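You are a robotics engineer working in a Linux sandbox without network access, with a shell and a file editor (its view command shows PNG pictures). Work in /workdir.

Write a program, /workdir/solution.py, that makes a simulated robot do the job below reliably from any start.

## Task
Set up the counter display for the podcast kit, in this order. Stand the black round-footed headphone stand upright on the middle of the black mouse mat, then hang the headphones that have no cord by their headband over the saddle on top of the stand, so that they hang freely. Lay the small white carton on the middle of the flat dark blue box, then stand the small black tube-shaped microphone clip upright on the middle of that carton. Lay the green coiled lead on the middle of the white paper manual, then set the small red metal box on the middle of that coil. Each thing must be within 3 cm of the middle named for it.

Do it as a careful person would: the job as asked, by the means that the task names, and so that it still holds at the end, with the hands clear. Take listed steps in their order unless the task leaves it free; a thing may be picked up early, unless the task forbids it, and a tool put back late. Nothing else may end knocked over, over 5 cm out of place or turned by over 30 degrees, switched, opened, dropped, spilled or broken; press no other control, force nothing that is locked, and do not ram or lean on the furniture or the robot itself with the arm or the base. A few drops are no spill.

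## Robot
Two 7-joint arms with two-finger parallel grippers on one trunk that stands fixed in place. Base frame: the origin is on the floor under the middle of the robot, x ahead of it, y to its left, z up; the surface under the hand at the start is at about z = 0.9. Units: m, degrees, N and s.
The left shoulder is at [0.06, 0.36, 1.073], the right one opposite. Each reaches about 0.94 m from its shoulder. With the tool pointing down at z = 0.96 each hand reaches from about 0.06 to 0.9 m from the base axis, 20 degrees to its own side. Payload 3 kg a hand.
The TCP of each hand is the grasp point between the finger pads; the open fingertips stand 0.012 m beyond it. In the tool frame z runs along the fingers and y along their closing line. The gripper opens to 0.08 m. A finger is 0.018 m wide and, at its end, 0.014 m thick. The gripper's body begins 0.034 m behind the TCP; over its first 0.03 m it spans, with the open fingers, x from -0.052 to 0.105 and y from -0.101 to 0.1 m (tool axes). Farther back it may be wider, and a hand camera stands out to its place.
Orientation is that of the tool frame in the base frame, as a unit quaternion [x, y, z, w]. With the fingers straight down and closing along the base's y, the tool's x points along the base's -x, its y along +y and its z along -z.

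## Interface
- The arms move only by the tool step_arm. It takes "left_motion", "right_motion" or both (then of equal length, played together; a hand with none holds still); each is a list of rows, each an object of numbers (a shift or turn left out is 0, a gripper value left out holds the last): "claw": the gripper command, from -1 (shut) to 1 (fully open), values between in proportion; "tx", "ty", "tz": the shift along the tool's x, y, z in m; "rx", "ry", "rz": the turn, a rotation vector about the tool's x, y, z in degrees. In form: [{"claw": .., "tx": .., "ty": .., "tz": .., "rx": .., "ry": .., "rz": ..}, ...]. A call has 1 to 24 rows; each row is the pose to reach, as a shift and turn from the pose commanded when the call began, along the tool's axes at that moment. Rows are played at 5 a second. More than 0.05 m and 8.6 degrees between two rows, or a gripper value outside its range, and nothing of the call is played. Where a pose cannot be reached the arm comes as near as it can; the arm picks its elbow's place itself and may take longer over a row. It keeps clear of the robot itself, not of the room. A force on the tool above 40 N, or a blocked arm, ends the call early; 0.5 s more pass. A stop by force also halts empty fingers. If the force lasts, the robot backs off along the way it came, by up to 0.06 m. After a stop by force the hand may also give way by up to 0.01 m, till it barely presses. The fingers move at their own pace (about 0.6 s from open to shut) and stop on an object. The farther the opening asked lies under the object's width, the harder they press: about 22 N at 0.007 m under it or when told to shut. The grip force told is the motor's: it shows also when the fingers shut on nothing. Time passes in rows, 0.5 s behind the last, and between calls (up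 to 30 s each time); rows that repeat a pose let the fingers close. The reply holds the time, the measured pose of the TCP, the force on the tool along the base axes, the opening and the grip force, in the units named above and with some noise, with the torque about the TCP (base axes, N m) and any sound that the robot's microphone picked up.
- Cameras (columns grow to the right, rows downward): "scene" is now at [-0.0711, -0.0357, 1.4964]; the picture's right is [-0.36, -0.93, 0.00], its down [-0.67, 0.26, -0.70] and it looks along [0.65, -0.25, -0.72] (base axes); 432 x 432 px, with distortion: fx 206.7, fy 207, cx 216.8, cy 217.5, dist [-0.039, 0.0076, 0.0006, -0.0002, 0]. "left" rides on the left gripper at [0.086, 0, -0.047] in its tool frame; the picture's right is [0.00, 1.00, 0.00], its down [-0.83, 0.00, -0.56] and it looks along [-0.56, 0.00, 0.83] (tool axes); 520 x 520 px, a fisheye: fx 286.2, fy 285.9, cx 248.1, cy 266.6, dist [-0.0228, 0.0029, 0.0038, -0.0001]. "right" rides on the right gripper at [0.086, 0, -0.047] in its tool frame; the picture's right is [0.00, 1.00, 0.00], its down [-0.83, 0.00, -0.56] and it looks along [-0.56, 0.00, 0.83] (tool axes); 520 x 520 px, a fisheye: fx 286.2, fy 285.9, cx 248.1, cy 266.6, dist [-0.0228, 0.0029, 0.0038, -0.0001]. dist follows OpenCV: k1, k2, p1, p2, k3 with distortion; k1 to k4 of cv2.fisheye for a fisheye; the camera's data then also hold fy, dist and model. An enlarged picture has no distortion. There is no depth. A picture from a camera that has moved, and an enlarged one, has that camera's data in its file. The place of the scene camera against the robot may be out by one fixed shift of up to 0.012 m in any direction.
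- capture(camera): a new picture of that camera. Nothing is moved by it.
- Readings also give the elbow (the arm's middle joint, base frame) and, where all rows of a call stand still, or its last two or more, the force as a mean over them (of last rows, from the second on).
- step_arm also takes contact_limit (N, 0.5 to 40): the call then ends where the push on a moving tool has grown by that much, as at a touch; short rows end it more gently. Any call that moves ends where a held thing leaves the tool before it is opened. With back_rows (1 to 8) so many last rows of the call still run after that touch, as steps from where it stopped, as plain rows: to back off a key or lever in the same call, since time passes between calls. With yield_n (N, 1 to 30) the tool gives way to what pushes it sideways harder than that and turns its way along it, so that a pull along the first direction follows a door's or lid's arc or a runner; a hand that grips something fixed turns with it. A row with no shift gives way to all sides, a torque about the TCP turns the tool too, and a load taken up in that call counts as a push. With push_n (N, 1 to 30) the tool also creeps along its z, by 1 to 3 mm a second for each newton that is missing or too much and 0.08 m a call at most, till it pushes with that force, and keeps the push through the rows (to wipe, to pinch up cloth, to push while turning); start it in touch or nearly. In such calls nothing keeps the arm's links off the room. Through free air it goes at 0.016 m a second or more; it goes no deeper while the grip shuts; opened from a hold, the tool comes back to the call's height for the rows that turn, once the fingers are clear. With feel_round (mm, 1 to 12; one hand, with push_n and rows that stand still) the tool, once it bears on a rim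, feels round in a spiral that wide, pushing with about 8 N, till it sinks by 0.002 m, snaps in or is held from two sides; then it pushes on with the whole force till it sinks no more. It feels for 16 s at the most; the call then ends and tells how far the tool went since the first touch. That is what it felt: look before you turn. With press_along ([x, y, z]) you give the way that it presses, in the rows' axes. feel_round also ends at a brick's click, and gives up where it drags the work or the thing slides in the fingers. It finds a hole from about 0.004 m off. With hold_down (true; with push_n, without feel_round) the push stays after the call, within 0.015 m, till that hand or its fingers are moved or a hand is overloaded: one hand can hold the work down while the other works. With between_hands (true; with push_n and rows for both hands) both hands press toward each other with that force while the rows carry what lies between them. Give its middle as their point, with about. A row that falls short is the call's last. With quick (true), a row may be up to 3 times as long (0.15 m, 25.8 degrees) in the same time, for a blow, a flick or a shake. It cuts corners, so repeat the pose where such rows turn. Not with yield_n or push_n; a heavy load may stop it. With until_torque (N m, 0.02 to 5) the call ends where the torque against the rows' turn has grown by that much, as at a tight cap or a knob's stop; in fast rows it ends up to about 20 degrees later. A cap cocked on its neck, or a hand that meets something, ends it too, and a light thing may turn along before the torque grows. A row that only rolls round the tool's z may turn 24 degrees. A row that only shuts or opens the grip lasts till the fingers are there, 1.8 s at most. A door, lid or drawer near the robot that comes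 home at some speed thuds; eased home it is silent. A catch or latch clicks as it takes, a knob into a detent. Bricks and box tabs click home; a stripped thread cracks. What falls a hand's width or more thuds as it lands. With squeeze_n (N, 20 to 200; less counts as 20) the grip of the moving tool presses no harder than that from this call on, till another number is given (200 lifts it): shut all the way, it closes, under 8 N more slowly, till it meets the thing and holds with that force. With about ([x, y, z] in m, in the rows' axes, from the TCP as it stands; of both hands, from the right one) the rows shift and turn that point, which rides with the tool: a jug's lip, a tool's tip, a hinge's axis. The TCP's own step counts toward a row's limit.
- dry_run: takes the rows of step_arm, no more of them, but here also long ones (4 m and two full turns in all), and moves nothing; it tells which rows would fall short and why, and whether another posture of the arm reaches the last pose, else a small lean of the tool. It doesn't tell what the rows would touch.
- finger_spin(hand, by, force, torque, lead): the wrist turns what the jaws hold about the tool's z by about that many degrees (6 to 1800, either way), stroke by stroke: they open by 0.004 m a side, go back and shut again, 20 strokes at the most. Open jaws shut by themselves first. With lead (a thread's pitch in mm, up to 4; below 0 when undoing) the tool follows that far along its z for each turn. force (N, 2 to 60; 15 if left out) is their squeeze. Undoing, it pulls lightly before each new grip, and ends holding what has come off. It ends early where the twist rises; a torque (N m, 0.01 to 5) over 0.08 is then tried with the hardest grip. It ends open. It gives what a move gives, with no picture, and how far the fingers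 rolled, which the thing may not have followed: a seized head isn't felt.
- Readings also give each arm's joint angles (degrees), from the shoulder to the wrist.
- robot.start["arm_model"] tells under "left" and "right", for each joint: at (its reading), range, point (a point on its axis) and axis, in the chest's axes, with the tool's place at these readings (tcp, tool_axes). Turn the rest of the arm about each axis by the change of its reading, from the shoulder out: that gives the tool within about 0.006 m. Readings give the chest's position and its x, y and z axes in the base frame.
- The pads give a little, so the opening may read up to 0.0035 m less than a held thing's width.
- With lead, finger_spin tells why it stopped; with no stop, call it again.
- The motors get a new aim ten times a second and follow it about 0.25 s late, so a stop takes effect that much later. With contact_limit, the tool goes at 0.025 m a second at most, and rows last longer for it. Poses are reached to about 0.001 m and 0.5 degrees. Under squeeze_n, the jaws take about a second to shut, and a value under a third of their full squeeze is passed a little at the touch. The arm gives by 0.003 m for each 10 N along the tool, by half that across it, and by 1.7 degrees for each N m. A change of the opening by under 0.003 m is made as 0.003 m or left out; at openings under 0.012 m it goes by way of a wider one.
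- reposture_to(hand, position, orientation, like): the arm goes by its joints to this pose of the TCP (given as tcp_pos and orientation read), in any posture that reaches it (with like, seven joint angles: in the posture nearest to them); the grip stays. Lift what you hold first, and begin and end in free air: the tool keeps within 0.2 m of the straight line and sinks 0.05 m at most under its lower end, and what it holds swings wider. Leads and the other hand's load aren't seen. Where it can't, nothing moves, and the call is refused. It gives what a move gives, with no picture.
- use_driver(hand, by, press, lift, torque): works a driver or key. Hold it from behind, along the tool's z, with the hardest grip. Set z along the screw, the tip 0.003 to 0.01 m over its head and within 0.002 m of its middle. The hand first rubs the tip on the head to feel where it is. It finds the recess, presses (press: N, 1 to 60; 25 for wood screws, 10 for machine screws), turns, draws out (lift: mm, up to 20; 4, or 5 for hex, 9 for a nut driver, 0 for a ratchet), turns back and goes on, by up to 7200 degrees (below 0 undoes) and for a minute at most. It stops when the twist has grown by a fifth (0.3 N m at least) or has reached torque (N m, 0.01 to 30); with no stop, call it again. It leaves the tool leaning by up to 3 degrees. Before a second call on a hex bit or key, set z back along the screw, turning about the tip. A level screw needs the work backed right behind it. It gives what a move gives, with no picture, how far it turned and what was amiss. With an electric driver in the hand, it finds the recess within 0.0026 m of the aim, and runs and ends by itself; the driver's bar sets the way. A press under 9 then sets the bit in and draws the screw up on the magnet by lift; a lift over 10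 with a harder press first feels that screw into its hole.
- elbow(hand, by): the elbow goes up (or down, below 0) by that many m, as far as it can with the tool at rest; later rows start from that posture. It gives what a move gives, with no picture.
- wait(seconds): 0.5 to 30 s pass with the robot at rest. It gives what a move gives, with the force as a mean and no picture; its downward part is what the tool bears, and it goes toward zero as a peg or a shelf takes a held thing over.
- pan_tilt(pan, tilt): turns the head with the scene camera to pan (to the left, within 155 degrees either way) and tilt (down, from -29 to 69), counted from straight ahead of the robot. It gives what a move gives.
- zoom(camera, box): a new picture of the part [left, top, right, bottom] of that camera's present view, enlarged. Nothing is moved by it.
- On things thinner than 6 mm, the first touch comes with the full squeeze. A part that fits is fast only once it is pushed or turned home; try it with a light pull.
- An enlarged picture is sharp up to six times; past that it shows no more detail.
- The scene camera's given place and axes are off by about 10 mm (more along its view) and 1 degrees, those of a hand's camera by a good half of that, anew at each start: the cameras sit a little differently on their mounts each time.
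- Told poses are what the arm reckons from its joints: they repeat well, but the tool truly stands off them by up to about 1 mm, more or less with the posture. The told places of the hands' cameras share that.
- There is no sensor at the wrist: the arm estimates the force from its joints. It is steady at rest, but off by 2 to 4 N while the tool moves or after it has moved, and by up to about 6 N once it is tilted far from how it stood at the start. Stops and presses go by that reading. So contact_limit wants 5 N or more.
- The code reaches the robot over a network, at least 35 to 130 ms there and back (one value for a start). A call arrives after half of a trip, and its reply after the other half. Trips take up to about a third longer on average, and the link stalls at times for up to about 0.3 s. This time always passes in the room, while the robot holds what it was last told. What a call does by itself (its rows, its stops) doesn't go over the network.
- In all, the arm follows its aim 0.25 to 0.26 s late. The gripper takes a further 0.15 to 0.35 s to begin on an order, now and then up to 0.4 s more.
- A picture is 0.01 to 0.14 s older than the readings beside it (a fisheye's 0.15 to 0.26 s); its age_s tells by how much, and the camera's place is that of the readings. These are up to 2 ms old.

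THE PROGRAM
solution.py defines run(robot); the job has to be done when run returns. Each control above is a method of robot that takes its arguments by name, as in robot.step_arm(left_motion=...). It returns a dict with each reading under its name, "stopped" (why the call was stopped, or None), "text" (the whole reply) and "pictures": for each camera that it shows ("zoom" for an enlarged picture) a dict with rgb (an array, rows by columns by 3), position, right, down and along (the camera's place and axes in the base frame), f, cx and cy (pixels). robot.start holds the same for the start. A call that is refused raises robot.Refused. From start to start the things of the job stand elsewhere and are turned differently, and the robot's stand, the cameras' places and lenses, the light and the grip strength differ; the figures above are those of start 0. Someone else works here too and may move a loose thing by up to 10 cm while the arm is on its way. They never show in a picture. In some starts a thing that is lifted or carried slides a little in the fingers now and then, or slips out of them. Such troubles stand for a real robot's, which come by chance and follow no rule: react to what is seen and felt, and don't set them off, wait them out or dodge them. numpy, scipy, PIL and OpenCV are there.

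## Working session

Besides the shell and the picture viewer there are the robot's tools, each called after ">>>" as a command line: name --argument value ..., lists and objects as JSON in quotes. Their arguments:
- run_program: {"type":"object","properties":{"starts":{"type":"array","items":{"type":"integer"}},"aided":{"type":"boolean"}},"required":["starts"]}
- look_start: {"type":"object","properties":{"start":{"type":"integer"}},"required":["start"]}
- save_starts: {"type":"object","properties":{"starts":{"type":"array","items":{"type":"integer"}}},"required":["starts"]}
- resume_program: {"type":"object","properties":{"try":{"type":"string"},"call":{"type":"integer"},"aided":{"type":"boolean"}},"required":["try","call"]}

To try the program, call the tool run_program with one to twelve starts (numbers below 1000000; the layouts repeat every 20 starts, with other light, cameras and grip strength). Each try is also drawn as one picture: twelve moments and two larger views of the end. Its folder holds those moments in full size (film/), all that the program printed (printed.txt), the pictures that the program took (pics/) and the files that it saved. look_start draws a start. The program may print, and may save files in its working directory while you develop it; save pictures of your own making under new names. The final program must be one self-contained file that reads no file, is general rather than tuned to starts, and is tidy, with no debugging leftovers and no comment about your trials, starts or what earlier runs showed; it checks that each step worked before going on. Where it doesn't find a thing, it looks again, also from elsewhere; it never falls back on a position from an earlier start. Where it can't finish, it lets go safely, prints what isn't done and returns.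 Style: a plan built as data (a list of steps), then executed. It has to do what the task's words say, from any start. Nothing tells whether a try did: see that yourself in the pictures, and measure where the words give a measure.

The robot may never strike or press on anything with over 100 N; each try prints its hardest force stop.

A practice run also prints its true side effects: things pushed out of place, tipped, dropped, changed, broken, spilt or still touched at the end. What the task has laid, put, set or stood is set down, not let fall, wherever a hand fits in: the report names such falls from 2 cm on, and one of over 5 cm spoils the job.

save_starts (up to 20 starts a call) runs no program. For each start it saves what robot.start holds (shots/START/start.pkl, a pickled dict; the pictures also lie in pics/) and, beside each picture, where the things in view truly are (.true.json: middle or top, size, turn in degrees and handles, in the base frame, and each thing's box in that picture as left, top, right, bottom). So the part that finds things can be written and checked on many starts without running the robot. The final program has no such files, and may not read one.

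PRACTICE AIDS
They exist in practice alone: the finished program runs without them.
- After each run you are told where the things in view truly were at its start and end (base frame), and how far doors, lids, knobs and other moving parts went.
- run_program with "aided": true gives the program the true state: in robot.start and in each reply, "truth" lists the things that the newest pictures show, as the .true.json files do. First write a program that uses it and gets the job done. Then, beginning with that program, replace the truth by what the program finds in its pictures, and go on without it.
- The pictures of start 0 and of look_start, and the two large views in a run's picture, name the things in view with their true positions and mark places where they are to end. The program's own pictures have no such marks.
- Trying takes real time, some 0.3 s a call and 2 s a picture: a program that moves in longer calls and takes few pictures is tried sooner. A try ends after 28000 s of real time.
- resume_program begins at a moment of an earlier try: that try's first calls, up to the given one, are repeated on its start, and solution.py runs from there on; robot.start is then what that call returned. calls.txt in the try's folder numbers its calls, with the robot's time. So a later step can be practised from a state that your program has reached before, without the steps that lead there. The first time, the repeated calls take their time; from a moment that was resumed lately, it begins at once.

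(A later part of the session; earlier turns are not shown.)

View /workdir/runs/026_start62/film.png

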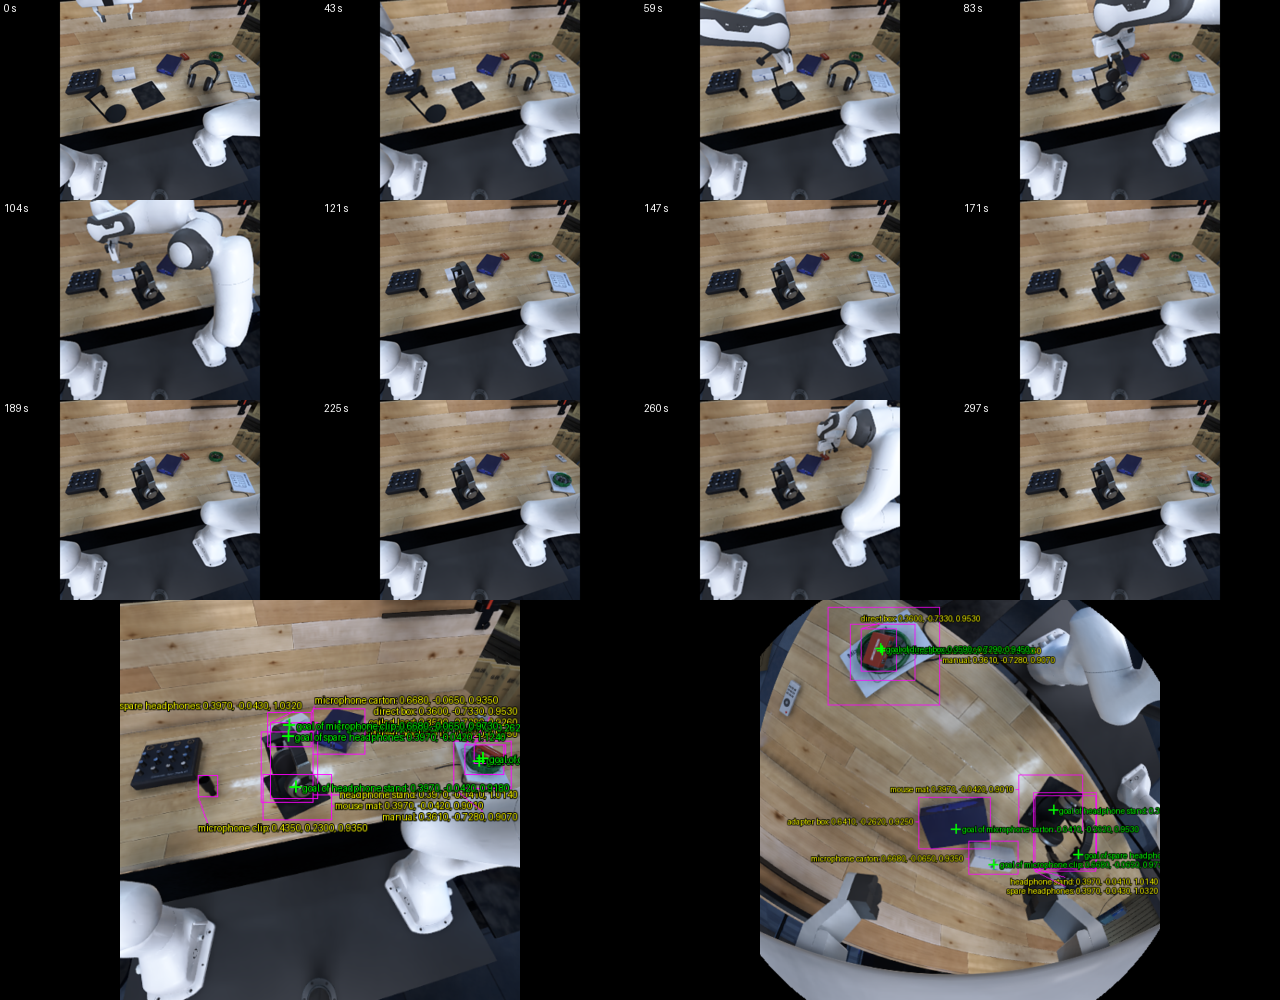

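```bash
cd /workdir/dev; cat parts/p2_kit.py
```

```text
# ------------------------------------------------------------------------------------------------
# The things and the room
# ------------------------------------------------------------------------------------------------

COUNTER_TOP = 0.9
COUNTER_DEPTH = 0.65
WORK_LENGTH = 1.85  # of the counter, from its right end
WALL_TOP = 1.315
FLAT = 0.01  # things lower than this are hardly in the way
FULL_OPENING = 0.08
POINTING_DOWN = turn("y", 180)
UPRIGHT = np.eye(4)
UP = np.array([0, 0, 1.0])


@dataclass
class Grip:
    """A way to hold a thing: the tool in the thing's frame, and the jaws' width and opening.
    Jaws that stay shut do not pinch the thing, but press on it."""
    tool: np.ndarray
    width: float
    opening: float
    cost: float
    fits: bool = None


def pinches(point, closing, width, opening, cost=0.0, cants=(0,)):
    """The grips at a point that close along a line (or canted against it), from all sides of it."""
    across = unit(np.array(closing, float))
    along = unit(np.cross(across, np.cross(across, [0, 0, 1] if abs(across[2]) < 0.9 else [0, 1, 0])))
    tool = shift(*point)
    tool[:3, :3] = np.c_[np.cross(across, along), across, along]
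    return [Grip(tool @ turn("z", flip) @ turn("y", lean) @ turn("x", cant), width, opening,
                 cost + abs(cant) / 6)
            for flip in (0, 180) for lean in range(0, 360, 15) for cant in cants]


def presses(height):
    """The grips by which shut jaws come down on the middle of a flat top."""
    return [grip for yaw in range(0, 180, 45)
            for grip in pinches((0, 0, height + 0.018), turn("z", yaw)[:3, 0], 0, 0)]


def leeway(give):
    """How far a fit may move a thing along and about the base axes, if it may tilt by `give`."""
    return np.array([0.02, 0.02, 0.0005 + 0.0015 * give, give, give, 15])


class Kind:
    """What is known beforehand of a thing.

    looks: its parts by colour, the chief colour first; symmetry: the turn about its upright axis
    that leaves it unchanged; twins: the turns that leave it looking much the same; fallen: the
    other ways in which it can rest; unseen: its parts of no telling colour; roughness: how loosely
    the model follows its outline; bevel: how far inside the model's its outline lies; give: how
    far it may lie off level, in degrees; axle: for a thing that would roll over if it were set
    down upright, the height of the line along its x axis about which it does so; printed: it is a
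    box with a plain top, whose sides bear print that is densest along their lower edge.
    """

    def __init__(self, looks, symmetry, grips=(), twins=(), fallen=(), unseen=(), roughness=1.0,
                 bevel=0.0005, give=0.3, axle=None, printed=False):
        self.looks = {colour: Solid(parts) for colour, parts in looks.items()}
        self.colour = next(iter(looks))
        self.solid = Solid(sum(looks.values(), []) + list(unseen))
        self.symmetry, self.grips, self.roughness, self.bevel = symmetry, list(grips), roughness, bevel
        self.twins, self.axle, self.printed = twins, axle, printed
        self.height = self.solid.corners[:, 2].max()
        self.spread = leeway(give)
        self.rests = [UPRIGHT] + [self.grounded(rest) for rest in fallen]
        self.steady = self.rests[-1] if axle else UPRIGHT
        self.search_cell = float(np.clip(self.solid.radius / 15, 0.004, 0.007))
        self.search_reach = int((self.solid.radius + 0.02) / self.search_cell)
        self.templates = {}

    def grounded(self, rest):
        return moved(rest, -np.r_[self.middle(rest)[:2], self.bottom(rest)])

    def bottom(self, pose):
        return carry(pose, self.solid.corners)[:, 2].min()

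    def middle(self, pose):
        return carry(pose, self.solid.centre[None])[..., 0, :]

    def yaws(self, rest, step):
        return np.arange(0, self.symmetry if rest is UPRIGHT else 360, step)

    def slices(self, rest):
        """Level cuts through the thing's chief colour, as heights with templates to search by."""
        if id(rest) not in self.templates:
            look, cell = self.looks[self.colour], self.search_cell
            top = carry(rest, look.corners)[:, 2].max()
            count = int(np.ceil(top / 0.04))
            steps = np.arange(-self.search_reach, self.search_reach + 1) * cell
            cuts = []
            for low in np.arange(count) * top / count:
                heights = np.arange(low + 0.001, low + top / count, 0.004)
                grid = np.stack(np.meshgrid(steps, steps, heights, indexing="ij"), -1)
                solid = look.distance(carry(inverse(rest), grid.reshape(-1, 3)), 0.005) < 0.002
                solid = solid.reshape(grid.shape[:3])
                if solid.any():
                    inside = solid.any(2).astype(np.float32)
                    away = cv2.distanceTransform(np.uint8(1 - inside), cv2.DIST_L2, 3) * cell
                    ring = ((away > 0.004) & (away < 0.02)).astype(np.float32)
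                    cuts.append((np.average(heights, weights=solid.sum((0, 1))), np.sqrt(inside.sum()),
                                 inside / inside.sum() - ring / ring.sum()))
            total = 2 * sum(weight for _, weight, _ in cuts)
            self.templates[id(rest)] = [(height, cut * weight / total) for height, weight, cut in cuts]
        return self.templates[id(rest)]


def stand_kind():
    parts = [drum(0.124, 0.009, (0, 0, 0.0045)), drum(0.01, 0.206, (0, 0.056, 0.111)),
             span((-0.013, -0.023, 0.2135), (0.013, 0.063, 0.221))]
    grips = pinches((0, 0.004, 0.217), (1, 0, 0), 0.026, 0.06)
    return Kind({"dark": parts}, 360, grips, bevel=0.0003)


def headphones_kind():
    underside = np.array([(0.014, 0.199), (0.042, 0.1865), (0.063, 0.1655), (0.072, 0.142)])
    dark, silver = [block((0.031, 0.0365, 0.009), (0, 0, 0.2035))], []
    for side in (-1, 1):
        for start, end in zip(underside, underside[1:]):
            way = unit(end - start)
            x, z = (start + end) / 2 + 0.0045 * np.array([-way[1], way[0]])
            slope = np.degrees(np.arctan2(-way[1], way[0]))
            dark.append(block((length(end - start) + 0.003, 0.0365, 0.009), (side * x, 0, z),
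                              "y", side * slope))
        dark += [drum(0.095, 0.022, (side * 0.047, 0, 0.048), "x"),
                 block((0.007, 0.024, 0.04), (side * 0.08, 0, 0.092))]
        silver += [drum(0.092, 0.016, (side * 0.066, 0, 0.048), "x"),
                   drum(0.062, 0.011, (side * 0.0795, 0, 0.048), "x"),
                   block((0.011, 0.04, 0.04), (side * 0.083, 0, 0.13))]
    grips = pinches((0, 0, 0.205), (0, 1, 0), 0.036, 0.065)
    grips += [replace(grip, tool=backed(grip.tool, 0.02)) for side in (-1, 1)
              for grip in pinches((side * 0.0605, 0, 0.048), (1, 0, 0), 0.049, 0.07, 1.0)]
    return Kind({"dark": dark}, 180, grips, fallen=[turn("x", 100.5)], unseen=silver, roughness=1.3,
                bevel=0.001, axle=0.048)


def clip_kind():
    parts = [drum(0.0225, 0.03, (0, 0, 0.015)), drum(0.0365, 0.04, (0, 0, 0.05))]
    grips = [grip for yaw in range(0, 180, 30)
             for grip in pinches((0, 0, 0.053), turn("z", yaw)[:3, 0], 0.037, 0.065)]
    grips += [Grip(backed(grip.tool, 0.007), 0.037, 0.052, cost)
              for yaw, cost in ((0, 0.7), (-12, 1.5), (12, 1.5))
              for grip in pinches((0, 0, 0.053), turn("z", yaw)[:3, 0], 0.037, 0.052)]
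    grips += [replace(grip, tool=backed(grip.tool, 0.005))
              for grip in pinches((0, 0, 0.012), (1, 0, 0), 0.023, 0.045, 2.5)]
    return Kind({"dark": parts}, 1, grips, fallen=[turn("x", 90)])


def coil_kind():
    radii = np.array([0.054, 0.0625])
    angles = np.radians(np.arange(0, 361, 20) + 10)
    ring = np.c_[np.cos(angles), np.sin(angles)] * radii
    green, grips = [], []
    for start, end in zip(ring, ring[1:]):
        way = end - start
        green.append(block((length(way) + 0.002, 0.013, 0.024), (*(start + end) / 2, 0.015),
                           "z", np.degrees(np.arctan2(way[1], way[0]))))
    for degrees, opening, outward, cost in ((90, 0.034, 0, 0), (-90, 0.034, 0, 0.3),
                                            (25, 0.028, 0.0015, 1.2), (155, 0.028, 0.0015, 1.2)):
        spot = turn("z", degrees)[:2, 0]
        across = unit(spot / radii)
        grips += pinches((*(spot * radii + outward * across), 0.022), (*across, 0), 0.018, opening, cost,
                         (0, -10, 10))
    dark, silver = [], []
    for side in (-1, 1):
        dark += [block((0.021, 0.0125, 0.03), (side * 0.049, 0, 0.015)),
                 drum(0.021, 0.033, (side * 0.0105, -0.0065, 0.015), "y")]
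        silver.append(drum(0.017, 0.015, (side * 0.0105, 0.0175, 0.015), "y"))
    return Kind({"green": green, "dark": dark, "white": silver}, 360, grips, twins=range(30, 360, 30),
                roughness=1.5, bevel=0.001)


def box_kind(colour, size, grips=(), bevel=0.0015, **more):
    return Kind({colour: [block(size, (0, 0, size[2] / 2))]}, 180, grips, bevel=bevel, **more)


def red_box_kind():
    grips = [grip for x, z, cost in ((0, 0.018, 0), (0, 0.025, 0.6), (-0.018, 0.021, 1), (0.018, 0.021, 1))
             for grip in pinches((x, 0, z), (0, 1, 0), 0.052, 0.072, cost, (0, -10, 10))]
    return box_kind("red", (0.08, 0.052, 0.024), grips + presses(0.024))


def carton_kind():
    grips = [grip for y, cost in ((0, 0), (-0.015, 0.8), (0.015, 0.8))
             for grip in pinches((0, y, 0.047), (1, 0, 0), 0.07, FULL_OPENING, cost, (0, -8, 8))]
    for y in (-0.062, 0.062):
        grips += pinches((0, y, 0.044), (1, 0, 0), 0.07, FULL_OPENING, 2.5)
        grips += [grip for x in (-0.019, 0.019) for grip in pinches((x, y, 0.03), (0, 0, 1), 0.06, 0.076)]
    return box_kind("white", (0.07, 0.16, 0.06), grips + presses(0.06), fallen=[turn("x", 90)], printed=True)


KINDS = {
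    "blue box": box_kind("blue", (0.14, 0.2, 0.05)),
    "red box": red_box_kind(),
    "coil": coil_kind(),
    "manual": box_kind("white", (0.21, 0.15, 0.008), bevel=0.001, give=3),
    "carton": carton_kind(),
    "mixer": box_kind("slate", (0.22, 0.22, 0.034), unseen=[block((0.19, 0.19, 0.02), (0, 0, 0.044))],
                      roughness=2),
    "headphones": headphones_kind(),
    "mat": box_kind("dark", (0.197, 0.165, 0.003), bevel=0.001),
    "stand": stand_kind(),
    "clip": clip_kind(),
}
OPEN_PADS = Kind({"dark": [span((-0.011, side * 0.0405, -0.0045), (0.007, side * 0.05, 0.011))
                           for side in (-1, 1)]}, 180, roughness=0.4, bevel=0)


@dataclass(eq=False)
class Thing:
    """A thing as it is known. seat: a pose that gives the height and the way in which it rests;
    lost: it is not at its pose any more, and has not been seen elsewhere; fell: it slipped, and
    has not been set down since; alarms: how often it was doubted at this place; misses: how often
    it was searched for in vain."""
    name: str
    kind: Kind
    pose: np.ndarray = None
    seat: np.ndarray = None
    held_by: str = None
    lost: bool = True
    fell: bool = False
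    alarms: int = 0
    misses: int = 0

    def middle(self):
        return self.kind.middle(self.pose)

    def seated(self):
        """Its seat, slid and turned to where the thing is."""
        pose = turn("z", heading(self.pose @ inverse(self.seat))) @ self.seat
        return moved(pose, (self.middle() - self.kind.middle(pose)) * [1, 1, 0])


# The counter, its back wall with what is fixed to it, the remote control and the corded headphones
# at its two ends, the flight case and the microphone boom, as they stand from the counter's front
# right corner; each with how far its place can be trusted.
ROOM = [(Solid(parts, spacing=0.5), trust) for trust, parts in (
    (8.0, [span((0, 0, 0.5), (COUNTER_DEPTH, 2.6, COUNTER_TOP))]),
    (1.5, [span((COUNTER_DEPTH, 0, 0.5), (0.9, 2.6, WALL_TOP))]),
    (1.0, [span((0.62, 0.08, 1.21), (0.7, 0.61, WALL_TOP)), span((0.56, 0.03, 1.16), (0.7, 0.17, 1.42))]),
    (1.0, [span((0.35, 0.03, COUNTER_TOP), (0.53, 0.12, 0.93))]),
    (1.0, [span((0.38, 1.88, COUNTER_TOP), (0.62, 2.12, 1.11))]),
    (0.8, [block((0.28, 0.17, 0.27), (-0.173, 0.176, 1.08), "z", 12)]),
    (1.0, [rod((-0.122, 1.572, 1.15), (-0.122, 1.572, 1.24), 0.035),
           rod((-0.122, 1.59, 1.22), (-0.122, 1.852, 1.45), 0.035),
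           rod((-0.122, 1.852, 1.45), (-0.122, 2.21, 1.28), 0.035)]))]


class World:
    """The things, and the room about the counter, placed by the counter's front right corner."""

    def __init__(self, front, right):
        self.front, self.right, self.back = front, right, front + COUNTER_DEPTH
        self.things = {name: Thing(name, kind) for name, kind in KINDS.items()}
        self.corner = shift(front, right, 0)

    def others(self, thing):
        return [other for other in self.things.values() if other is not thing and not other.lost]

    def bounds(self, margin=0.0):
        """The ranges of x and y on the counter in which things of the job are looked for."""
        return np.array([[self.front, self.back], [self.right, self.right + WORK_LENGTH]]) + [margin, -margin]

    def floors(self, thing, bounds):
        """The tops on which the thing may rest within these ranges of x and y: heights and ranges."""
        floors = [(COUNTER_TOP, bounds)]
        for other in self.others(thing):
            corners = carry(other.pose, other.kind.solid.corners)
            shared = np.c_[np.maximum(corners.min(0)[:2], bounds[:, 0]),
                           np.minimum(corners.max(0)[:2], bounds[:, 1])]
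            bears = (FLAT < other.kind.height < 0.065
                     and other.kind.solid.radius > 0.8 * thing.kind.solid.half[0])
            if bears and not other.held_by and (np.diff(shared) > 0.01).all():
                deck = carry(other.pose, other.kind.looks[other.kind.colour].corners)[:, 2].max()
                floors.append((corners[:, 2].max(), shared))
                if floors[-1][0] > deck + 0.01:
                    floors.append((deck, shared))
        return floors

    def bedded(self, thing, pose):
        """The pose, lifted onto any flat thing that lies under its middle."""
        middle, lift = thing.kind.middle(pose), 0
        for other in self.others(thing):
            if other.kind.height < FLAT:
                top = middle[2] + 1 - other.kind.solid.depth(other.pose, middle + UP, -UP[None])[0]
                lift = max(lift, top - thing.kind.bottom(pose))
        return raised(pose, lift)

    def has_room(self, thing, pose):
        """Whether the thing could be at this pose without being sunk in the counter or another thing."""
        return thing.kind.bottom(pose) > COUNTER_TOP - 0.006 and all(
            thing.kind.solid.gaps_to(other.kind.solid, inverse(other.pose) @ pose[None], 0.001)[0] > -0.012
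            for other in self.others(thing))

    def ends_on_counter(self, origin, rays):
        """Which rays end on the counter or on its back wall."""
        with np.errstate(divide="ignore", invalid="ignore"):
            top = origin + rays * ((COUNTER_TOP - origin[2]) / rays[:, 2])[:, None]
            wall = origin + rays * ((self.back - origin[0]) / rays[:, 0])[:, None]
        on_top = ((rays[:, 2] < 0) & (top[:, 0] > self.front + 0.012) & (top[:, 0] < self.back)
                  & (top[:, 1] > self.right + 0.012))
        on_wall = ((rays[:, 0] > 0) & (wall[:, 2] > COUNTER_TOP) & (wall[:, 2] < WALL_TOP - 0.1)
                   & (wall[:, 1] > self.right + 0.012))
        return on_top | on_wall
```

```bash
cd /workdir/dev; cat parts/p5_planner.py
```

```text
# ------------------------------------------------------------------------------------------------
# Planning
# ------------------------------------------------------------------------------------------------

HOVER = 0.055  # from the grip back to where the hand takes its close look
ABOVE = 0.07  # from there up to where the arm arrives and leaves
CLEAR = 0.022  # the height from which a thing is lowered onto its place
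FAR = 0.05  # gaps wider than this are all alike
RECLINE = 18  # degrees by which a thing that rolls over is carried leaning toward the wall
EASY = 3.0  # a transfer that costs more is weighed against one in two stages
PARKS = {
    "left": [shift(0.38, y, 1.42) @ turn("z", -40) @ POINTING_DOWN for y in (0.32, 0.25, 0.18)],
    "right": [shift(0.38, -0.5, 1.42) @ turn("z", 40) @ POINTING_DOWN],
}


@dataclass(frozen=True)
class Step:
    """One thing onto the middle of another.

    height: of the thing's underside over its base's; turns: the turns against the base in which
    it may rest; entry: the level offset, in the base's axes, from which it has to come in;
    crosswise: the cost of resting across the base.
    """
    words: str
    thing: str
    base: str
    height: float
    turns: tuple = tuple(range(0, 360, 30))
    entry: tuple = (0, 0, 0)
    crosswise: float = 0.0


@dataclass
class Goal:
    """Where a thing is to rest, and the level offset from which it has to come in."""
    pose: np.ndarray
    entry: np.ndarray = field(default_factory=lambda: np.zeros(3))
    cost: float = 0.0


@dataclass
class Hold:
    """A hand on a thing: the grip, the tool's pose and the arm's posture."""
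    hand: str
    grip: Grip
    tool: np.ndarray
    posture: np.ndarray
    cost: float = 0.0


@dataclass
class Transfer:
    hold: Hold
    goal: Goal
    route: list
    cost: float


def crowding(gaps, comfortable=0.04):
    """A cost for narrow gaps; infinite for a touch."""
    return np.where(gaps < 0.003, np.inf, 4 * ramp(gaps, comfortable, 0) ** 2 + 2 * ramp(gaps, 0.009, 0.003))


def way_to(tools):
    """For tool poses at a grip: that pose, the one of the close look, and the one above it."""
    hovering = backed(tools, HOVER)
    return np.stack([tools, hovering, raised(hovering, ABOVE)], -3)


def sampled(route, step=0.03, turn_step=15):
    """Poses along a route at short intervals, without its first one."""
    poses = []
    for start, end in zip(route, route[1:]):
        distance, angle = gap(start, end)
        count = int(np.ceil(max(distance / step, angle / turn_step, 1e-6)))
        poses += [between(start, end, (i + 1) / count) for i in range(count)]
    return np.array(poses)


def reclined(kind, poses, degrees):
    """Upright poses of a thing, leant about its axle to the side that is away from the counter's edge."""
    axle = shift(0, 0, kind.axle)
    return np.array([pose @ axle @ turn("x", -degrees * np.clip(4 * pose[0, 1], -1, 1)) @ inverse(axle)
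                     for pose in poses])


class Surroundings:
    """All that one arm has to keep clear of."""

    def __init__(self, world, other_arm, ignored=()):
        self.other_arm = other_arm
        self.obstacles = [(solid, world.corner, trust) for solid, trust in ROOM] + [(TRUNK, np.eye(4), 1)]
        self.obstacles += [(thing.kind.solid, thing.pose, 1 if thing.kind.height > FLAT else 3)
                           for thing in world.others(None) if thing not in ignored]

    def ball_gaps(self, centres):
        """The gap from each ball of an arm to the nearest obstacle."""
        radii = np.broadcast_to(ALL_RADII[:centres.shape[-2]], centres.shape[:-1]).ravel()
        points, gaps = centres.reshape(-1, 3), np.full(radii.shape, FAR)
        for solid, pose, trust in self.obstacles:
            distances = solid.distance(carry(inverse(pose), points), 0.06 + FAR)
            gaps = np.minimum(gaps, (distances - radii) * trust)
        near = length(points - self.other_arm.mean(0)) < 0.55
        between_arms = cdist(points[near], self.other_arm) - ALL_RADII
        gaps[near] = np.minimum(gaps[near], 0.6 * (between_arms.min(1) - radii[near]))
        return gaps.reshape(centres.shape[:-1])

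    def arm_cost(self, arm, postures):
        """The crowding of an arm, without its hand, along sequences of postures."""
        gaps = self.ball_gaps(arm.balls(postures)[..., :len(ARM_RADII), :]).min(-2)
        costs = crowding(gaps, FAR)
        return 0.7 * costs.max(-1) + 0.15 * costs.sum(-1)

    def gaps(self, solid, poses):
        """The gap from a solid at each of these poses to the nearest obstacle."""
        flat = poses.reshape(-1, 4, 4)
        result, centres = np.full(len(flat), FAR), carry(flat, solid.centre[None])[:, 0]
        for obstacle, pose, trust in self.obstacles:
            back = inverse(pose)
            near = obstacle.distance(carry(back, centres), 0) < solid.radius + FAR / trust
            if near.any():
                gaps = solid.gaps_to(obstacle, back @ flat[near], FAR / trust)
                result[near] = np.minimum(result[near], gaps * trust)
        return result.reshape(poses.shape[:-2])


class Planner:
    """Chooses hands, grips, postures and routes, by the world as it is known."""

    def __init__(self, world, figure):
        self.world, self.figure = world, figure
        self.random = np.random.default_rng(0)
        self.parks = dict(figure.postures)
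        for hand in HANDS:
            self.parks[hand] = self.posture_at(hand, PARKS[hand])

    def surroundings(self, hand, *ignored):
        other = OTHER[hand]
        return Surroundings(self.world, self.figure.arms[other].balls(self.parks[other]), ignored)

    def posture_at(self, hand, targets):
        """The best posture at one of the targets, the earlier ones preferred; None if there is none."""
        arm, targets = self.figure.arms[hand], np.array(targets)
        postures = arm.postures_for(targets)
        gaps = self.surroundings(hand).ball_gaps(arm.balls(postures))
        costs = (arm.strain(postures, targets[:, None]) + crowding(gaps, FAR).sum(-1) * 0.4
                 + 0.2 * np.arange(len(targets))[:, None])
        return postures.reshape(-1, 7)[costs.argmin()] if np.isfinite(costs.min()) else None

    def transit(self, hand, end):
        """Postures by which the empty arm goes to the posture `end`; None if there is no way."""
        arm, start = self.figure.arms[hand], self.figure.postures[hand]
        other = OTHER[hand]
        around = Surroundings(self.world, self.figure.arms[other].balls(self.figure.postures[other]))
        allowed = np.minimum(around.ball_gaps(arm.balls(np.array([start, end]))).min(0) - 0.004, 0.012)
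        best, best_cost = None, np.inf
        for shares, count in (((), 1), ((0.5,), 40), ((0.1, 0.9), 60), ((0.25, 0.75), 150)):
            if best_cost < 1.5 + 0.5 * len(shares):
                break
            stops = [np.tile(start, (count, 1))]
            stops += [self.detours(arm, start + (end - start) * share, count) for share in shares]
            stops = np.stack(stops + [np.tile(end, (count, 1))], 1)
            legs = np.diff(stops, axis=1)
            along = np.linspace(0, 1, 24 // legs.shape[1] + 2)[:, None]
            postures = (stops[:, :-1, None] + legs[:, :, None] * along).reshape(count, -1, 7)
            gaps = around.ball_gaps(arm.balls(postures))
            ends = np.minimum(gaps[:, 0], gaps[:, -1])
            squeeze = ramp(gaps.min(1), FAR, 0) ** 2 - ramp(ends, FAR, 0) ** 2
            costs = (6 * squeeze.max(-1) + 0.5 * len(shares)
                     + 0.5 * (length(legs[..., :6]).sum(-1) - length((end - start)[:6])))
            costs[(gaps < allowed).any((1, 2))] = np.inf
            if costs.min() < best_cost:
                best, best_cost = list(stops[costs.argmin(), 1:]), costs.min()
        return best

    def detours(self, arm, posture, count):
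        """Postures near this one, with the hand higher, drawn in and the elbow swung at random."""
        tool = arm.pose(posture)
        inward = unit((arm.points[0] - tool[:3, 3]) * [1, 1, 0])
        offsets = (self.random.uniform(-0.03, 0.18, (count, 1)) * inward
                   + self.random.normal(0, 0.03, (count, 3)))
        offsets[:, 2] = self.random.uniform(0, max(1.42 - tool[2, 3], 0.1), count)
        seeds = posture + self.random.normal(0, 0.35, (count, 1)) * [1, 0, -1, 0, 0, 0, 0]
        postures = arm.toward(seeds, moved(np.tile(tool, (count, 1, 1)), offsets), 4, 0.01)
        return np.clip(postures, *(arm.limits + [0.1, -0.1]).T)

    @contextlib.contextmanager
    def imagining(self, poses):
        """Has things stand at these poses for the time being."""
        real = {thing: thing.pose for thing in poses}
        try:
            for thing, pose in poses.items():
                thing.pose = pose
            yield
        finally:
            for thing, pose in real.items():
                thing.pose = pose

    def goals(self, step, later=()):
        """The poses in which the step may end, the best first, with an eye to the later steps."""
        thing, base = self.world.things[step.thing], self.world.things[step.base]
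        around, entry = self.surroundings("left", thing, base), base.pose[:3, :3] @ step.entry
        goals = []
        for yaw in step.turns:
            pose = base.pose @ shift(0, 0, step.height) @ turn("z", yaw)
            poses = np.array([raised(pose, 0.006), moved(raised(pose, CLEAR), entry)])
            cost = (min(crowding(around.gaps(thing.kind.solid, poses).min(), 0.025), 20)
                    + step.crosswise * np.sin(np.radians(yaw)) ** 2
                    + 12 * (length(entry) - unit(thing.pose[:3, 3] - pose[:3, 3]) @ entry)
                    + 20 * max(-entry[0], 0))
            with self.imagining({thing: pose}):
                goals.append(Goal(pose, entry, cost + self.hindrance(thing, later)))
        return sorted(goals, key=lambda goal: goal.cost)

    def hindrance(self, thing, later):
        """How much the thing, where it stands, is in the way of the later steps."""
        cost, stacked = 0.0, {}
        if later and later[0].base == thing.name:
            goal = self.goals(later[0])[0]
            cost, stacked, later = goal.cost, {self.world.things[later[0].thing]: goal.pose}, later[1:]
        with self.imagining(stacked):
            for other in (self.world.things[step.thing] for step in later):
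                if length((other.pose - thing.pose)[:2, 3]) < 0.28:
                    cost += self.grips(other, enough=1)[2].min(initial=6)
        return cost

    def grips(self, thing, enough=40, pressing=False):
        """Grips on the thing where it lies, the tool's ways to them, and their costs."""
        options = []
        for grip in thing.kind.grips:
            lean = 180 - tilt(thing.pose @ grip.tool)
            if lean < 53 and pressing == (grip.opening == 0):
                options.append((grip.cost + (lean / 40) ** 2, grip))
        around, grips, ways, costs = self.surroundings("left", thing), [], [], []
        for cost, grip in sorted(options, key=lambda option: option[0]):
            if len(costs) >= enough and cost > sorted(costs)[enough - 1] + (enough > 1):
                break
            if fits(grip, thing.kind):
                way = way_to(thing.pose @ grip.tool)
                cost += crowding(around.gaps(hand_solid(grip.opening), way).min(), 0.03)
                if np.isfinite(cost):
                    grips.append(grip), ways.append(way), costs.append(cost)
        return grips, np.array(ways), np.array(costs)

    def holds(self, thing, pressing=False):
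        """The ways to take the thing where it lies, or to press on it, the best first."""
        grips, ways, costs = self.grips(thing, pressing=pressing)
        result = []
        for hand in HANDS if grips else ():
            arm = self.figure.arms[hand]
            postures = [arm.postures_for(ways[:, 0])]
            for i in (1, 2):
                postures.append(arm.toward(postures[-1], ways[:, i, None], 4))
            postures = np.stack(postures, 2)
            totals = costs[:, None] + arm.strain(postures, ways[:, None]).max(-1)
            reached = np.isfinite(totals)
            totals[reached] += self.surroundings(hand, thing).arm_cost(arm, postures[reached])
            result += [Hold(hand, grips[i], ways[i, 0], postures[i, j, 0], totals[i, j])
                       for i, j in np.argwhere(np.isfinite(totals))
                       if totals[i, j] < totals[i].min() + 1.5]
        return sorted(result, key=lambda hold: hold.cost)

    def transfer(self, thing, base, goals, holds=None):
        """The best way to bring the thing to one of the goals on its base; None if there is none."""
        holds = self.holds(thing) if holds is None else holds
        best = None
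        for cost, hold, goal in self.pairings(thing, base, holds, goals)[:10]:
            route, extra = self.route(thing, hold, goal, best.cost - cost - 0.3 if best else 12)
            if route:
                best = Transfer(hold, goal, route, cost + extra)
        return best

    def staging(self, step, then=None):
        """The best transfer to a free spot from which the step can be done, now or with things
        standing as they will `then`. Its cost is that of both stages."""
        thing, base = self.world.things[step.thing], self.world.things[step.base]
        kind, holds, goals = thing.kind, self.holds(thing), []
        seats = [turn("z", heading(thing.pose) + yaw) @ rest for rest in kind.rests
                 for yaw in kind.yaws(rest, 90)[:2 if rest is UPRIGHT else 4]
                 if rest is kind.steady or min(tilt(rest), tilt(thing.pose)) > 45]
        for spot in self.spots(thing, base, holds, then or {}) if holds else ():
            for pose in shift(*spot) @ seats:
                with self.imagining({**(then or {}), thing: pose}):
                    second = self.transfer(thing, base, self.goals(step))
                if second:
                    spins = range(0, 360, max(kind.symmetry, 30 if tilt(pose) < 45 else 180))
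                    goals += [Goal(pose @ turn("z", spin), cost=second.cost) for spin in spins]
            if len({goal.cost for goal in goals if goal.cost < 1.5}) >= 2:
                break
        return self.transfer(thing, None, goals, holds) if goals else None

    def spots(self, thing, base, holds, then, count=5):
        """Free spots on the counter that lie well between the thing and its base."""
        xs, ys = (np.arange(low, high, 0.025) for low, high in self.world.bounds(0.11))
        spots = np.stack(np.meshgrid(xs, ys, [COUNTER_TOP]), -1).reshape(-1, 3)
        costs = length(spots - thing.pose[:3, 3]) + length(spots - base.pose[:3, 3]) / 2
        needed = length(carry(thing.kind.steady, thing.kind.solid.corners)[:, :2]).max()
        for other in self.world.others(thing):
            for pose in (other.pose, then.get(other, other.pose)):
                room = cdist(spots[:, :2], carry(pose, other.kind.solid.skin)[:, :2]).min(1)
                room[other.kind.solid.distance(carry(inverse(pose), spots)) < 0.02] = 0
                costs += np.where(room < needed + 0.015, np.inf,
                                  ramp(room, needed + 0.04 + 0.8 * other.kind.height, needed))
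        shoulders = {hand: arm.points[0, :2] for hand, arm in self.figure.arms.items()}
        stretch = {hand: 3 * ramp(length(spots[:, :2] - shoulder), 0.68, 0.85)
                   + ramp(length(spots[:, :2] - shoulder), 0.4, 0.25) for hand, shoulder in shoulders.items()}
        nearer = min(HANDS, key=lambda hand: length(base.pose[:2, 3] - shoulders[hand]))
        costs += stretch[holds[0].hand] + stretch[nearer]
        for _ in range(count):
            if np.isfinite(costs.min()):
                spot = spots[costs.argmin()]
                costs[length(spots - spot) < 0.08] = np.inf
                yield spot

    def early_move(self, steps):
        """A later step's thing that the steps before it would hem in, and a transfer that frees it."""
        then = {}
        for i, step in enumerate(steps):
            thing = self.world.things[step.thing]
            with self.imagining(then):
                holds = self.holds(thing) if i else []
                goal = self.goals(step, steps[i + 1:])[0]
            cost_then = holds[0].cost if holds else np.inf
            if i and cost_then > EASY:
                holds = self.holds(thing)
                transfer = self.staging(step, then) if holds and holds[0].cost < cost_then - 2 else None
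                if transfer:
                    return thing, transfer
            then[thing] = goal.pose
        return None

    def slide(self, thing):
        """The best way to drag a thing, by its top, to where it can be taken; None if there is none."""
        around, holds, goals = self.surroundings("left", thing), self.holds(thing, pressing=True), []
        for distance, yaw in itertools.product((0.03, 0.06, 0.09), range(0, 360, 30)) if holds else ():
            path = sampled([thing.pose] * 2 + [moved(thing.pose, distance * turn("z", yaw)[:3, 0])], 0.01)
            gaps = around.gaps(thing.kind.solid, raised(path, 0.001))
            if gaps.min() > min(gaps[0] - 0.001, 0.005) and path[-1, 0, 3] > self.world.front + 0.1:
                with self.imagining({thing: path[-1]}):
                    goals += [Goal(path[-1], cost=hold.cost + 15 * distance) for hold in self.holds(thing)[:1]]
        return next((Transfer(hold, goal, [], cost)
                     for cost, hold, goal in self.pairings(thing, None, holds, goals)), None)

    def pairings(self, thing, base, holds, goals):
        """Pairs of holds and goals that an arm can join, each with its cost first, the best first."""
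        by_hand = [[hold for hold in holds if hold.hand == hand] for hand in HANDS]
        return sorted((option for holds in by_hand if holds and goals
                       for option in self.arm_pairings(thing, base, holds, goals)),
                      key=lambda option: option[0])

    def arm_pairings(self, thing, base, holds, goals):
        hand = holds[0].hand
        arm, around = self.figure.arms[hand], self.surroundings(hand, thing, base)
        starts = np.array([hold.tool for hold in holds])[:, None]
        places = np.array([goal.pose for goal in goals]) @ (inverse(thing.pose) @ starts)
        wrists = places[..., :3, 3] - 0.207 * places[..., :3, 2]
        stretch = length(wrists - arm.points[0])
        costs = (np.array([hold.cost for hold in holds])[:, None] + [goal.cost for goal in goals]
                 + 0.8 * gap(starts, places)[1] / 180)
        guesses = np.where((stretch < 0.81) & (places[..., 2, 2] < 0.1),
                           costs + 1.5 * ramp(stretch, 0.74, 0.81), np.inf)
        order = np.argsort(guesses, axis=None)[:min(np.isfinite(guesses).sum(), 500)]
        which, where = np.unravel_index(order, costs.shape)
        if not len(order):
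            return []
        starts, places, costs = starts[which, 0], places[which, where], costs[which, where]
        postures = np.array([holds[i].posture for i in which])
        for share in np.linspace(0, 1, 9)[1:]:
            postures = arm.toward(postures, between(starts, places, share), 1 if share < 1 else 3, 1e-3)
        ways = way_to(places)
        postures = arm.toward(np.repeat(postures[:, None], 3, 1), ways, 3)
        costs = costs + arm.strain(postures, ways).max(-1)
        reached = np.flatnonzero(np.isfinite(costs))
        costs[reached] += around.arm_cost(arm, postures[reached])
        result = []
        for k in np.argsort(costs)[:min(np.isfinite(costs).sum(), 120)]:
            if len(result) >= 10 and costs[k] > sorted(option[0] for option in result)[9]:
                break
            hold = holds[which[k]]
            solid = hand_solid(hold.grip.opening)
            cost = costs[k] + crowding(around.gaps(solid, ways[k]).min(), 0.03)
            if base and solid.gaps_to(base.kind.solid, inverse(base.pose) @ raised(ways[k], 0.008), 0.01).min() < 0:
                continue
            if np.isfinite(cost):
                result.append((cost, hold, goals[where[k]]))
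        return result

    def hazard(self, thing, path):
        """A cost for carrying a thing needlessly near the counter's edge or over other things."""
        cost = 20 * max(min(self.world.front + 0.15, path[0, 0], path[-1, 0]) - path[:, 0].min(), 0)
        for other in self.world.others(thing):
            below = carry(inverse(other.pose), path) * [1, 1, 0]
            over = other.kind.solid.distance(below, 0) < 0.025
            if not over[-1]:
                cost += 4 * length(np.diff(path[:, :2], axis=0)) @ over[1:]
        return cost

    def route(self, thing, hold, goal, bound):
        """The lowest clear route of the tool from the hold to the goal's entry, and its cost,
        if there is one that costs less than the bound."""
        arm, around = self.figure.arms[hold.hand], self.surroundings(hold.hand, thing)
        in_hand = inverse(hold.tool) @ thing.pose
        over = raised(goal.pose, CLEAR) @ inverse(in_hand)
        entry = moved(over, goal.entry)
        way = (entry - hold.tool)[:3, 3] * [1, 1, 0]
        sideways = unit(np.cross(way, [0, 0, 1]))
        rolls = thing.kind.axle and max(tilt(thing.pose), tilt(goal.pose)) < 10
        options = sorted((7 * height + 4 * abs(side) + extra, height, side, share, recline)
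                         for height in (0.03, 0.05, 0.075, 0.1, 0.13, 0.17, 0.21, 0.27)
                         for side in (0, -0.07, 0.07, -0.14, 0.14, -0.21, 0.21)
                         for share in ((0.5, 0.25) if side == 0 else (0.5,))
                         for recline, extra in (((RECLINE, 0), (0, 1.5)) if rolls else ((0, 0),)))

        def narrowness(tools):
            cost = crowding(around.gaps(thing.kind.solid, tools @ in_hand).min(), 0.03)
            if np.isfinite(cost):
                cost += 0.5 * crowding(around.gaps(hand_solid(hold.grip.width), tools).min())
            return cost

        best, least = None, narrowness(entry[None])
        for cost, height, side, share, recline in options:
            if cost + least > bound - (0.2 if best else 0):
                break
            lifted = raised(hold.tool, height)
            end = raised(entry, max(lifted[2, 3] - entry[2, 3], 0))
            middle = moved(between(lifted, end, share), side * sideways)
            middle[2, 3] = lifted[2, 3] if share == 0.5 else end[2, 3]
            start, stops = [], [lifted, middle, end, entry]
            if recline:
                upright = np.array([raised(hold.tool, 0.005), lifted, middle]) @ in_hand
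                *start, stops[0], stops[1] = reclined(thing.kind, upright, recline) @ inverse(in_hand)
            tools = sampled(stops[:1] + stops)
            cost += self.hazard(thing, thing.kind.middle(tools @ in_hand))
            if cost + narrowness(tools[2::4]) > bound:
                continue
            cost += narrowness(tools)
            if cost < bound:
                postures = [hold.posture]
                for tool in tools:
                    postures.append(arm.toward(postures[-1], tool, 2))
                postures = np.array(postures[1:])
                cost += 0.5 * (arm.strain(postures, tools).max() + around.arm_cost(arm, postures))
            if cost < bound:
                best, bound = start + stops, cost
        return best, bound


def fits(grip, kind):
    """Whether the open hand comes down to this grip without touching the thing."""
    if grip.fits is None:
        tools = np.array([backed(grip.tool, distance) for distance in (0, 0.012, 0.025)])
        grip.fits = hand_solid(grip.opening).gaps_to(kind.solid, tools, 0.01).min() > 0.0025
    return grip.fits


def shun(grip, kind):
    """Makes a grip that has failed, and those much like it, dearer."""
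    for other in kind.grips:
        distance, angle = gap(other.tool, grip.tool)
        if distance < 0.003 and angle < 20:
            other.cost += 0.7
```

```bash
cd /workdir/dev; cat t_side.py; cat common.py; cat replay.py
```

```text
# offline: random drop poses, is there a plan?
from t_plan import *
name=sys.argv[1]; rng=np.random.default_rng(int(sys.argv[2])); k=[s.thing for s in PLAN].index(name); st=PLAN[k]
for i in map(int,sys.argv[3:]):
    W=world_of(i); P=Planner(W,Figure(load(i))); th,ba=W.things[st.thing],W.things[st.base]
    for j in range(k): W.things[PLAN[j].thing].pose=P.goals(PLAN[j],PLAN[j+1:])[0].pose
    a,b=th.pose[:2,3].copy(),ba.pose[:2,3]; line=''
    for _ in range(2):
        while True:
            xy=a+(b-a)*rng.uniform(0,.8)**1.5+rng.normal(0,.06,2)
            th.pose=shift(*xy,.9)@turn('z',rng.uniform(0,360))@th.kind.grounded(turn("y",90))
            if xy[0]>W.front+.04 and P.surroundings('left',th).gaps(th.kind.solid,raised(th.pose,.001)[None])[0]>0.002: break
        t0=time.time(); p0=th.pose; line+=' | %.2f,%.2f,%d'%(*xy,heading(p0))
        goals=P.goals(st,PLAN[k+1:]); T=P.transfer(th,ba,goals); c=T.cost-goals[0].cost if T else np.inf
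        R=P.staging(st) if c>EASY else None
        if R and R.cost+(1 if tilt(R.goal.pose)<45 else 3)<c: line+=' RELAY(%.1f) %s t%d'%(c,desc(R),tilt(R.goal.pose))
        elif T: line+=' '+desc(T)
        else: line+=' NONE!! holds %d'%len(P.holds(th))
        line+=' %.0fs'%(time.time()-t0)
    print(i,line,flush=True)
import sys; sys.path.insert(0,'/workdir/dev')
from geo import *
import build,time
np.set_printoptions(precision=4,suppress=True,linewidth=200)
NAMES={'blue box':'adapter box','red box':'direct box','coil':'coiled lead','manual':'manual','carton':'microphone carton','headphones':'spare headphones','mat':'mouse mat','stand':'headphone stand','clip':'microphone clip'}
def true_pose(S,t,name):
    e=t[NAMES[name]]; return S.shift(e['centre'][0],e['centre'][1],e['centre'][2]-e['size'][2]/2)@S.turn('z',e['yaw'])
def err(S,name,pose,tp):
    k=S.KINDS[name]; d=(pose[:3,3]-tp[:3,3])*1000; a=(S.heading(pose)-S.heading(tp)+k.symmetry/2)%k.symmetry-k.symmetry/2
    return d,a
def overlay(S,V,view,scale=2,box=None):
    im=gam(view.picture['rgb']).copy()
    m=cv2.resize(view.clear,im.shape[1::-1],interpolation=cv2.INTER_NEAREST)<0.5
    im[m]=im[m]//2+np.uint8([60,0,60])
    im=cv2.resize(im,None,fx=scale,fy=scale,interpolation=cv2.INTER_CUBIC)
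    for t in V.world.others(None):
        for o in V.outlines(t,t.pose,[view]):
            st=V.match(o,0.002*t.kind.roughness)[1]
            for uv,c,g in zip(view.project(o.points),o.contrasted,st>0.25):
                cv2.circle(im,tuple(np.int32((uv+.5)*scale)),1,((0,255,0) if g else (255,0,0)) if c else (0,255,255),-1)
    return im
from common import *
S=build.module('p8')
from sol import *
class FakeRobot:
    class Refused(Exception): pass
    def __init__(s,start): s.start=start
def rec(run): return pickle.load(open('/workdir/runs/%s/rec.pkl'%run,'rb'))
def restore(R,i,w=None):
    f=R['frames'][i]
    w=w or Worker(FakeRobot(R['start'])); F=w.figure
    F.tools.update(f['tools']); F.postures.update(f['postures']); F.widths.update(f['widths'])
    for c,m in f['mounts'].items(): w.eyes.mounts[c][:]=m
    if f['corner']:
        if w.world is None:
            w.world=w.eyes.world=World(*f['corner']); w.eyes.vision=Vision(w.world); w.planner=Planner(w.world,F)
        for n,(p,s,h,l) in f['things'].items():
            t=w.world.things[n]; t.pose,t.seat,t.held_by,t.lost=p,s,h,l
    return w,w.eyes.view_of(f['picture'],f['camera'])
def views_of(R,ids):
    w=None; vs=[]
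    for i in ids: w,v=restore(R,i,w); vs.append(v)
    return w,vs
def terr(R,i,t,pose):
    e=R['frames'][i]['truth'].get(NAMES.get(t.name))
    s='%s y%d t%d'%(np.round(t.kind.middle(pose),3),heading(pose),tilt(pose))
    return s+(' ERR %s yaw %s tilt %s'%(np.round((t.kind.middle(pose)-e['centre'])*1000),e['yaw'],e['tilt']) if e else '')
```

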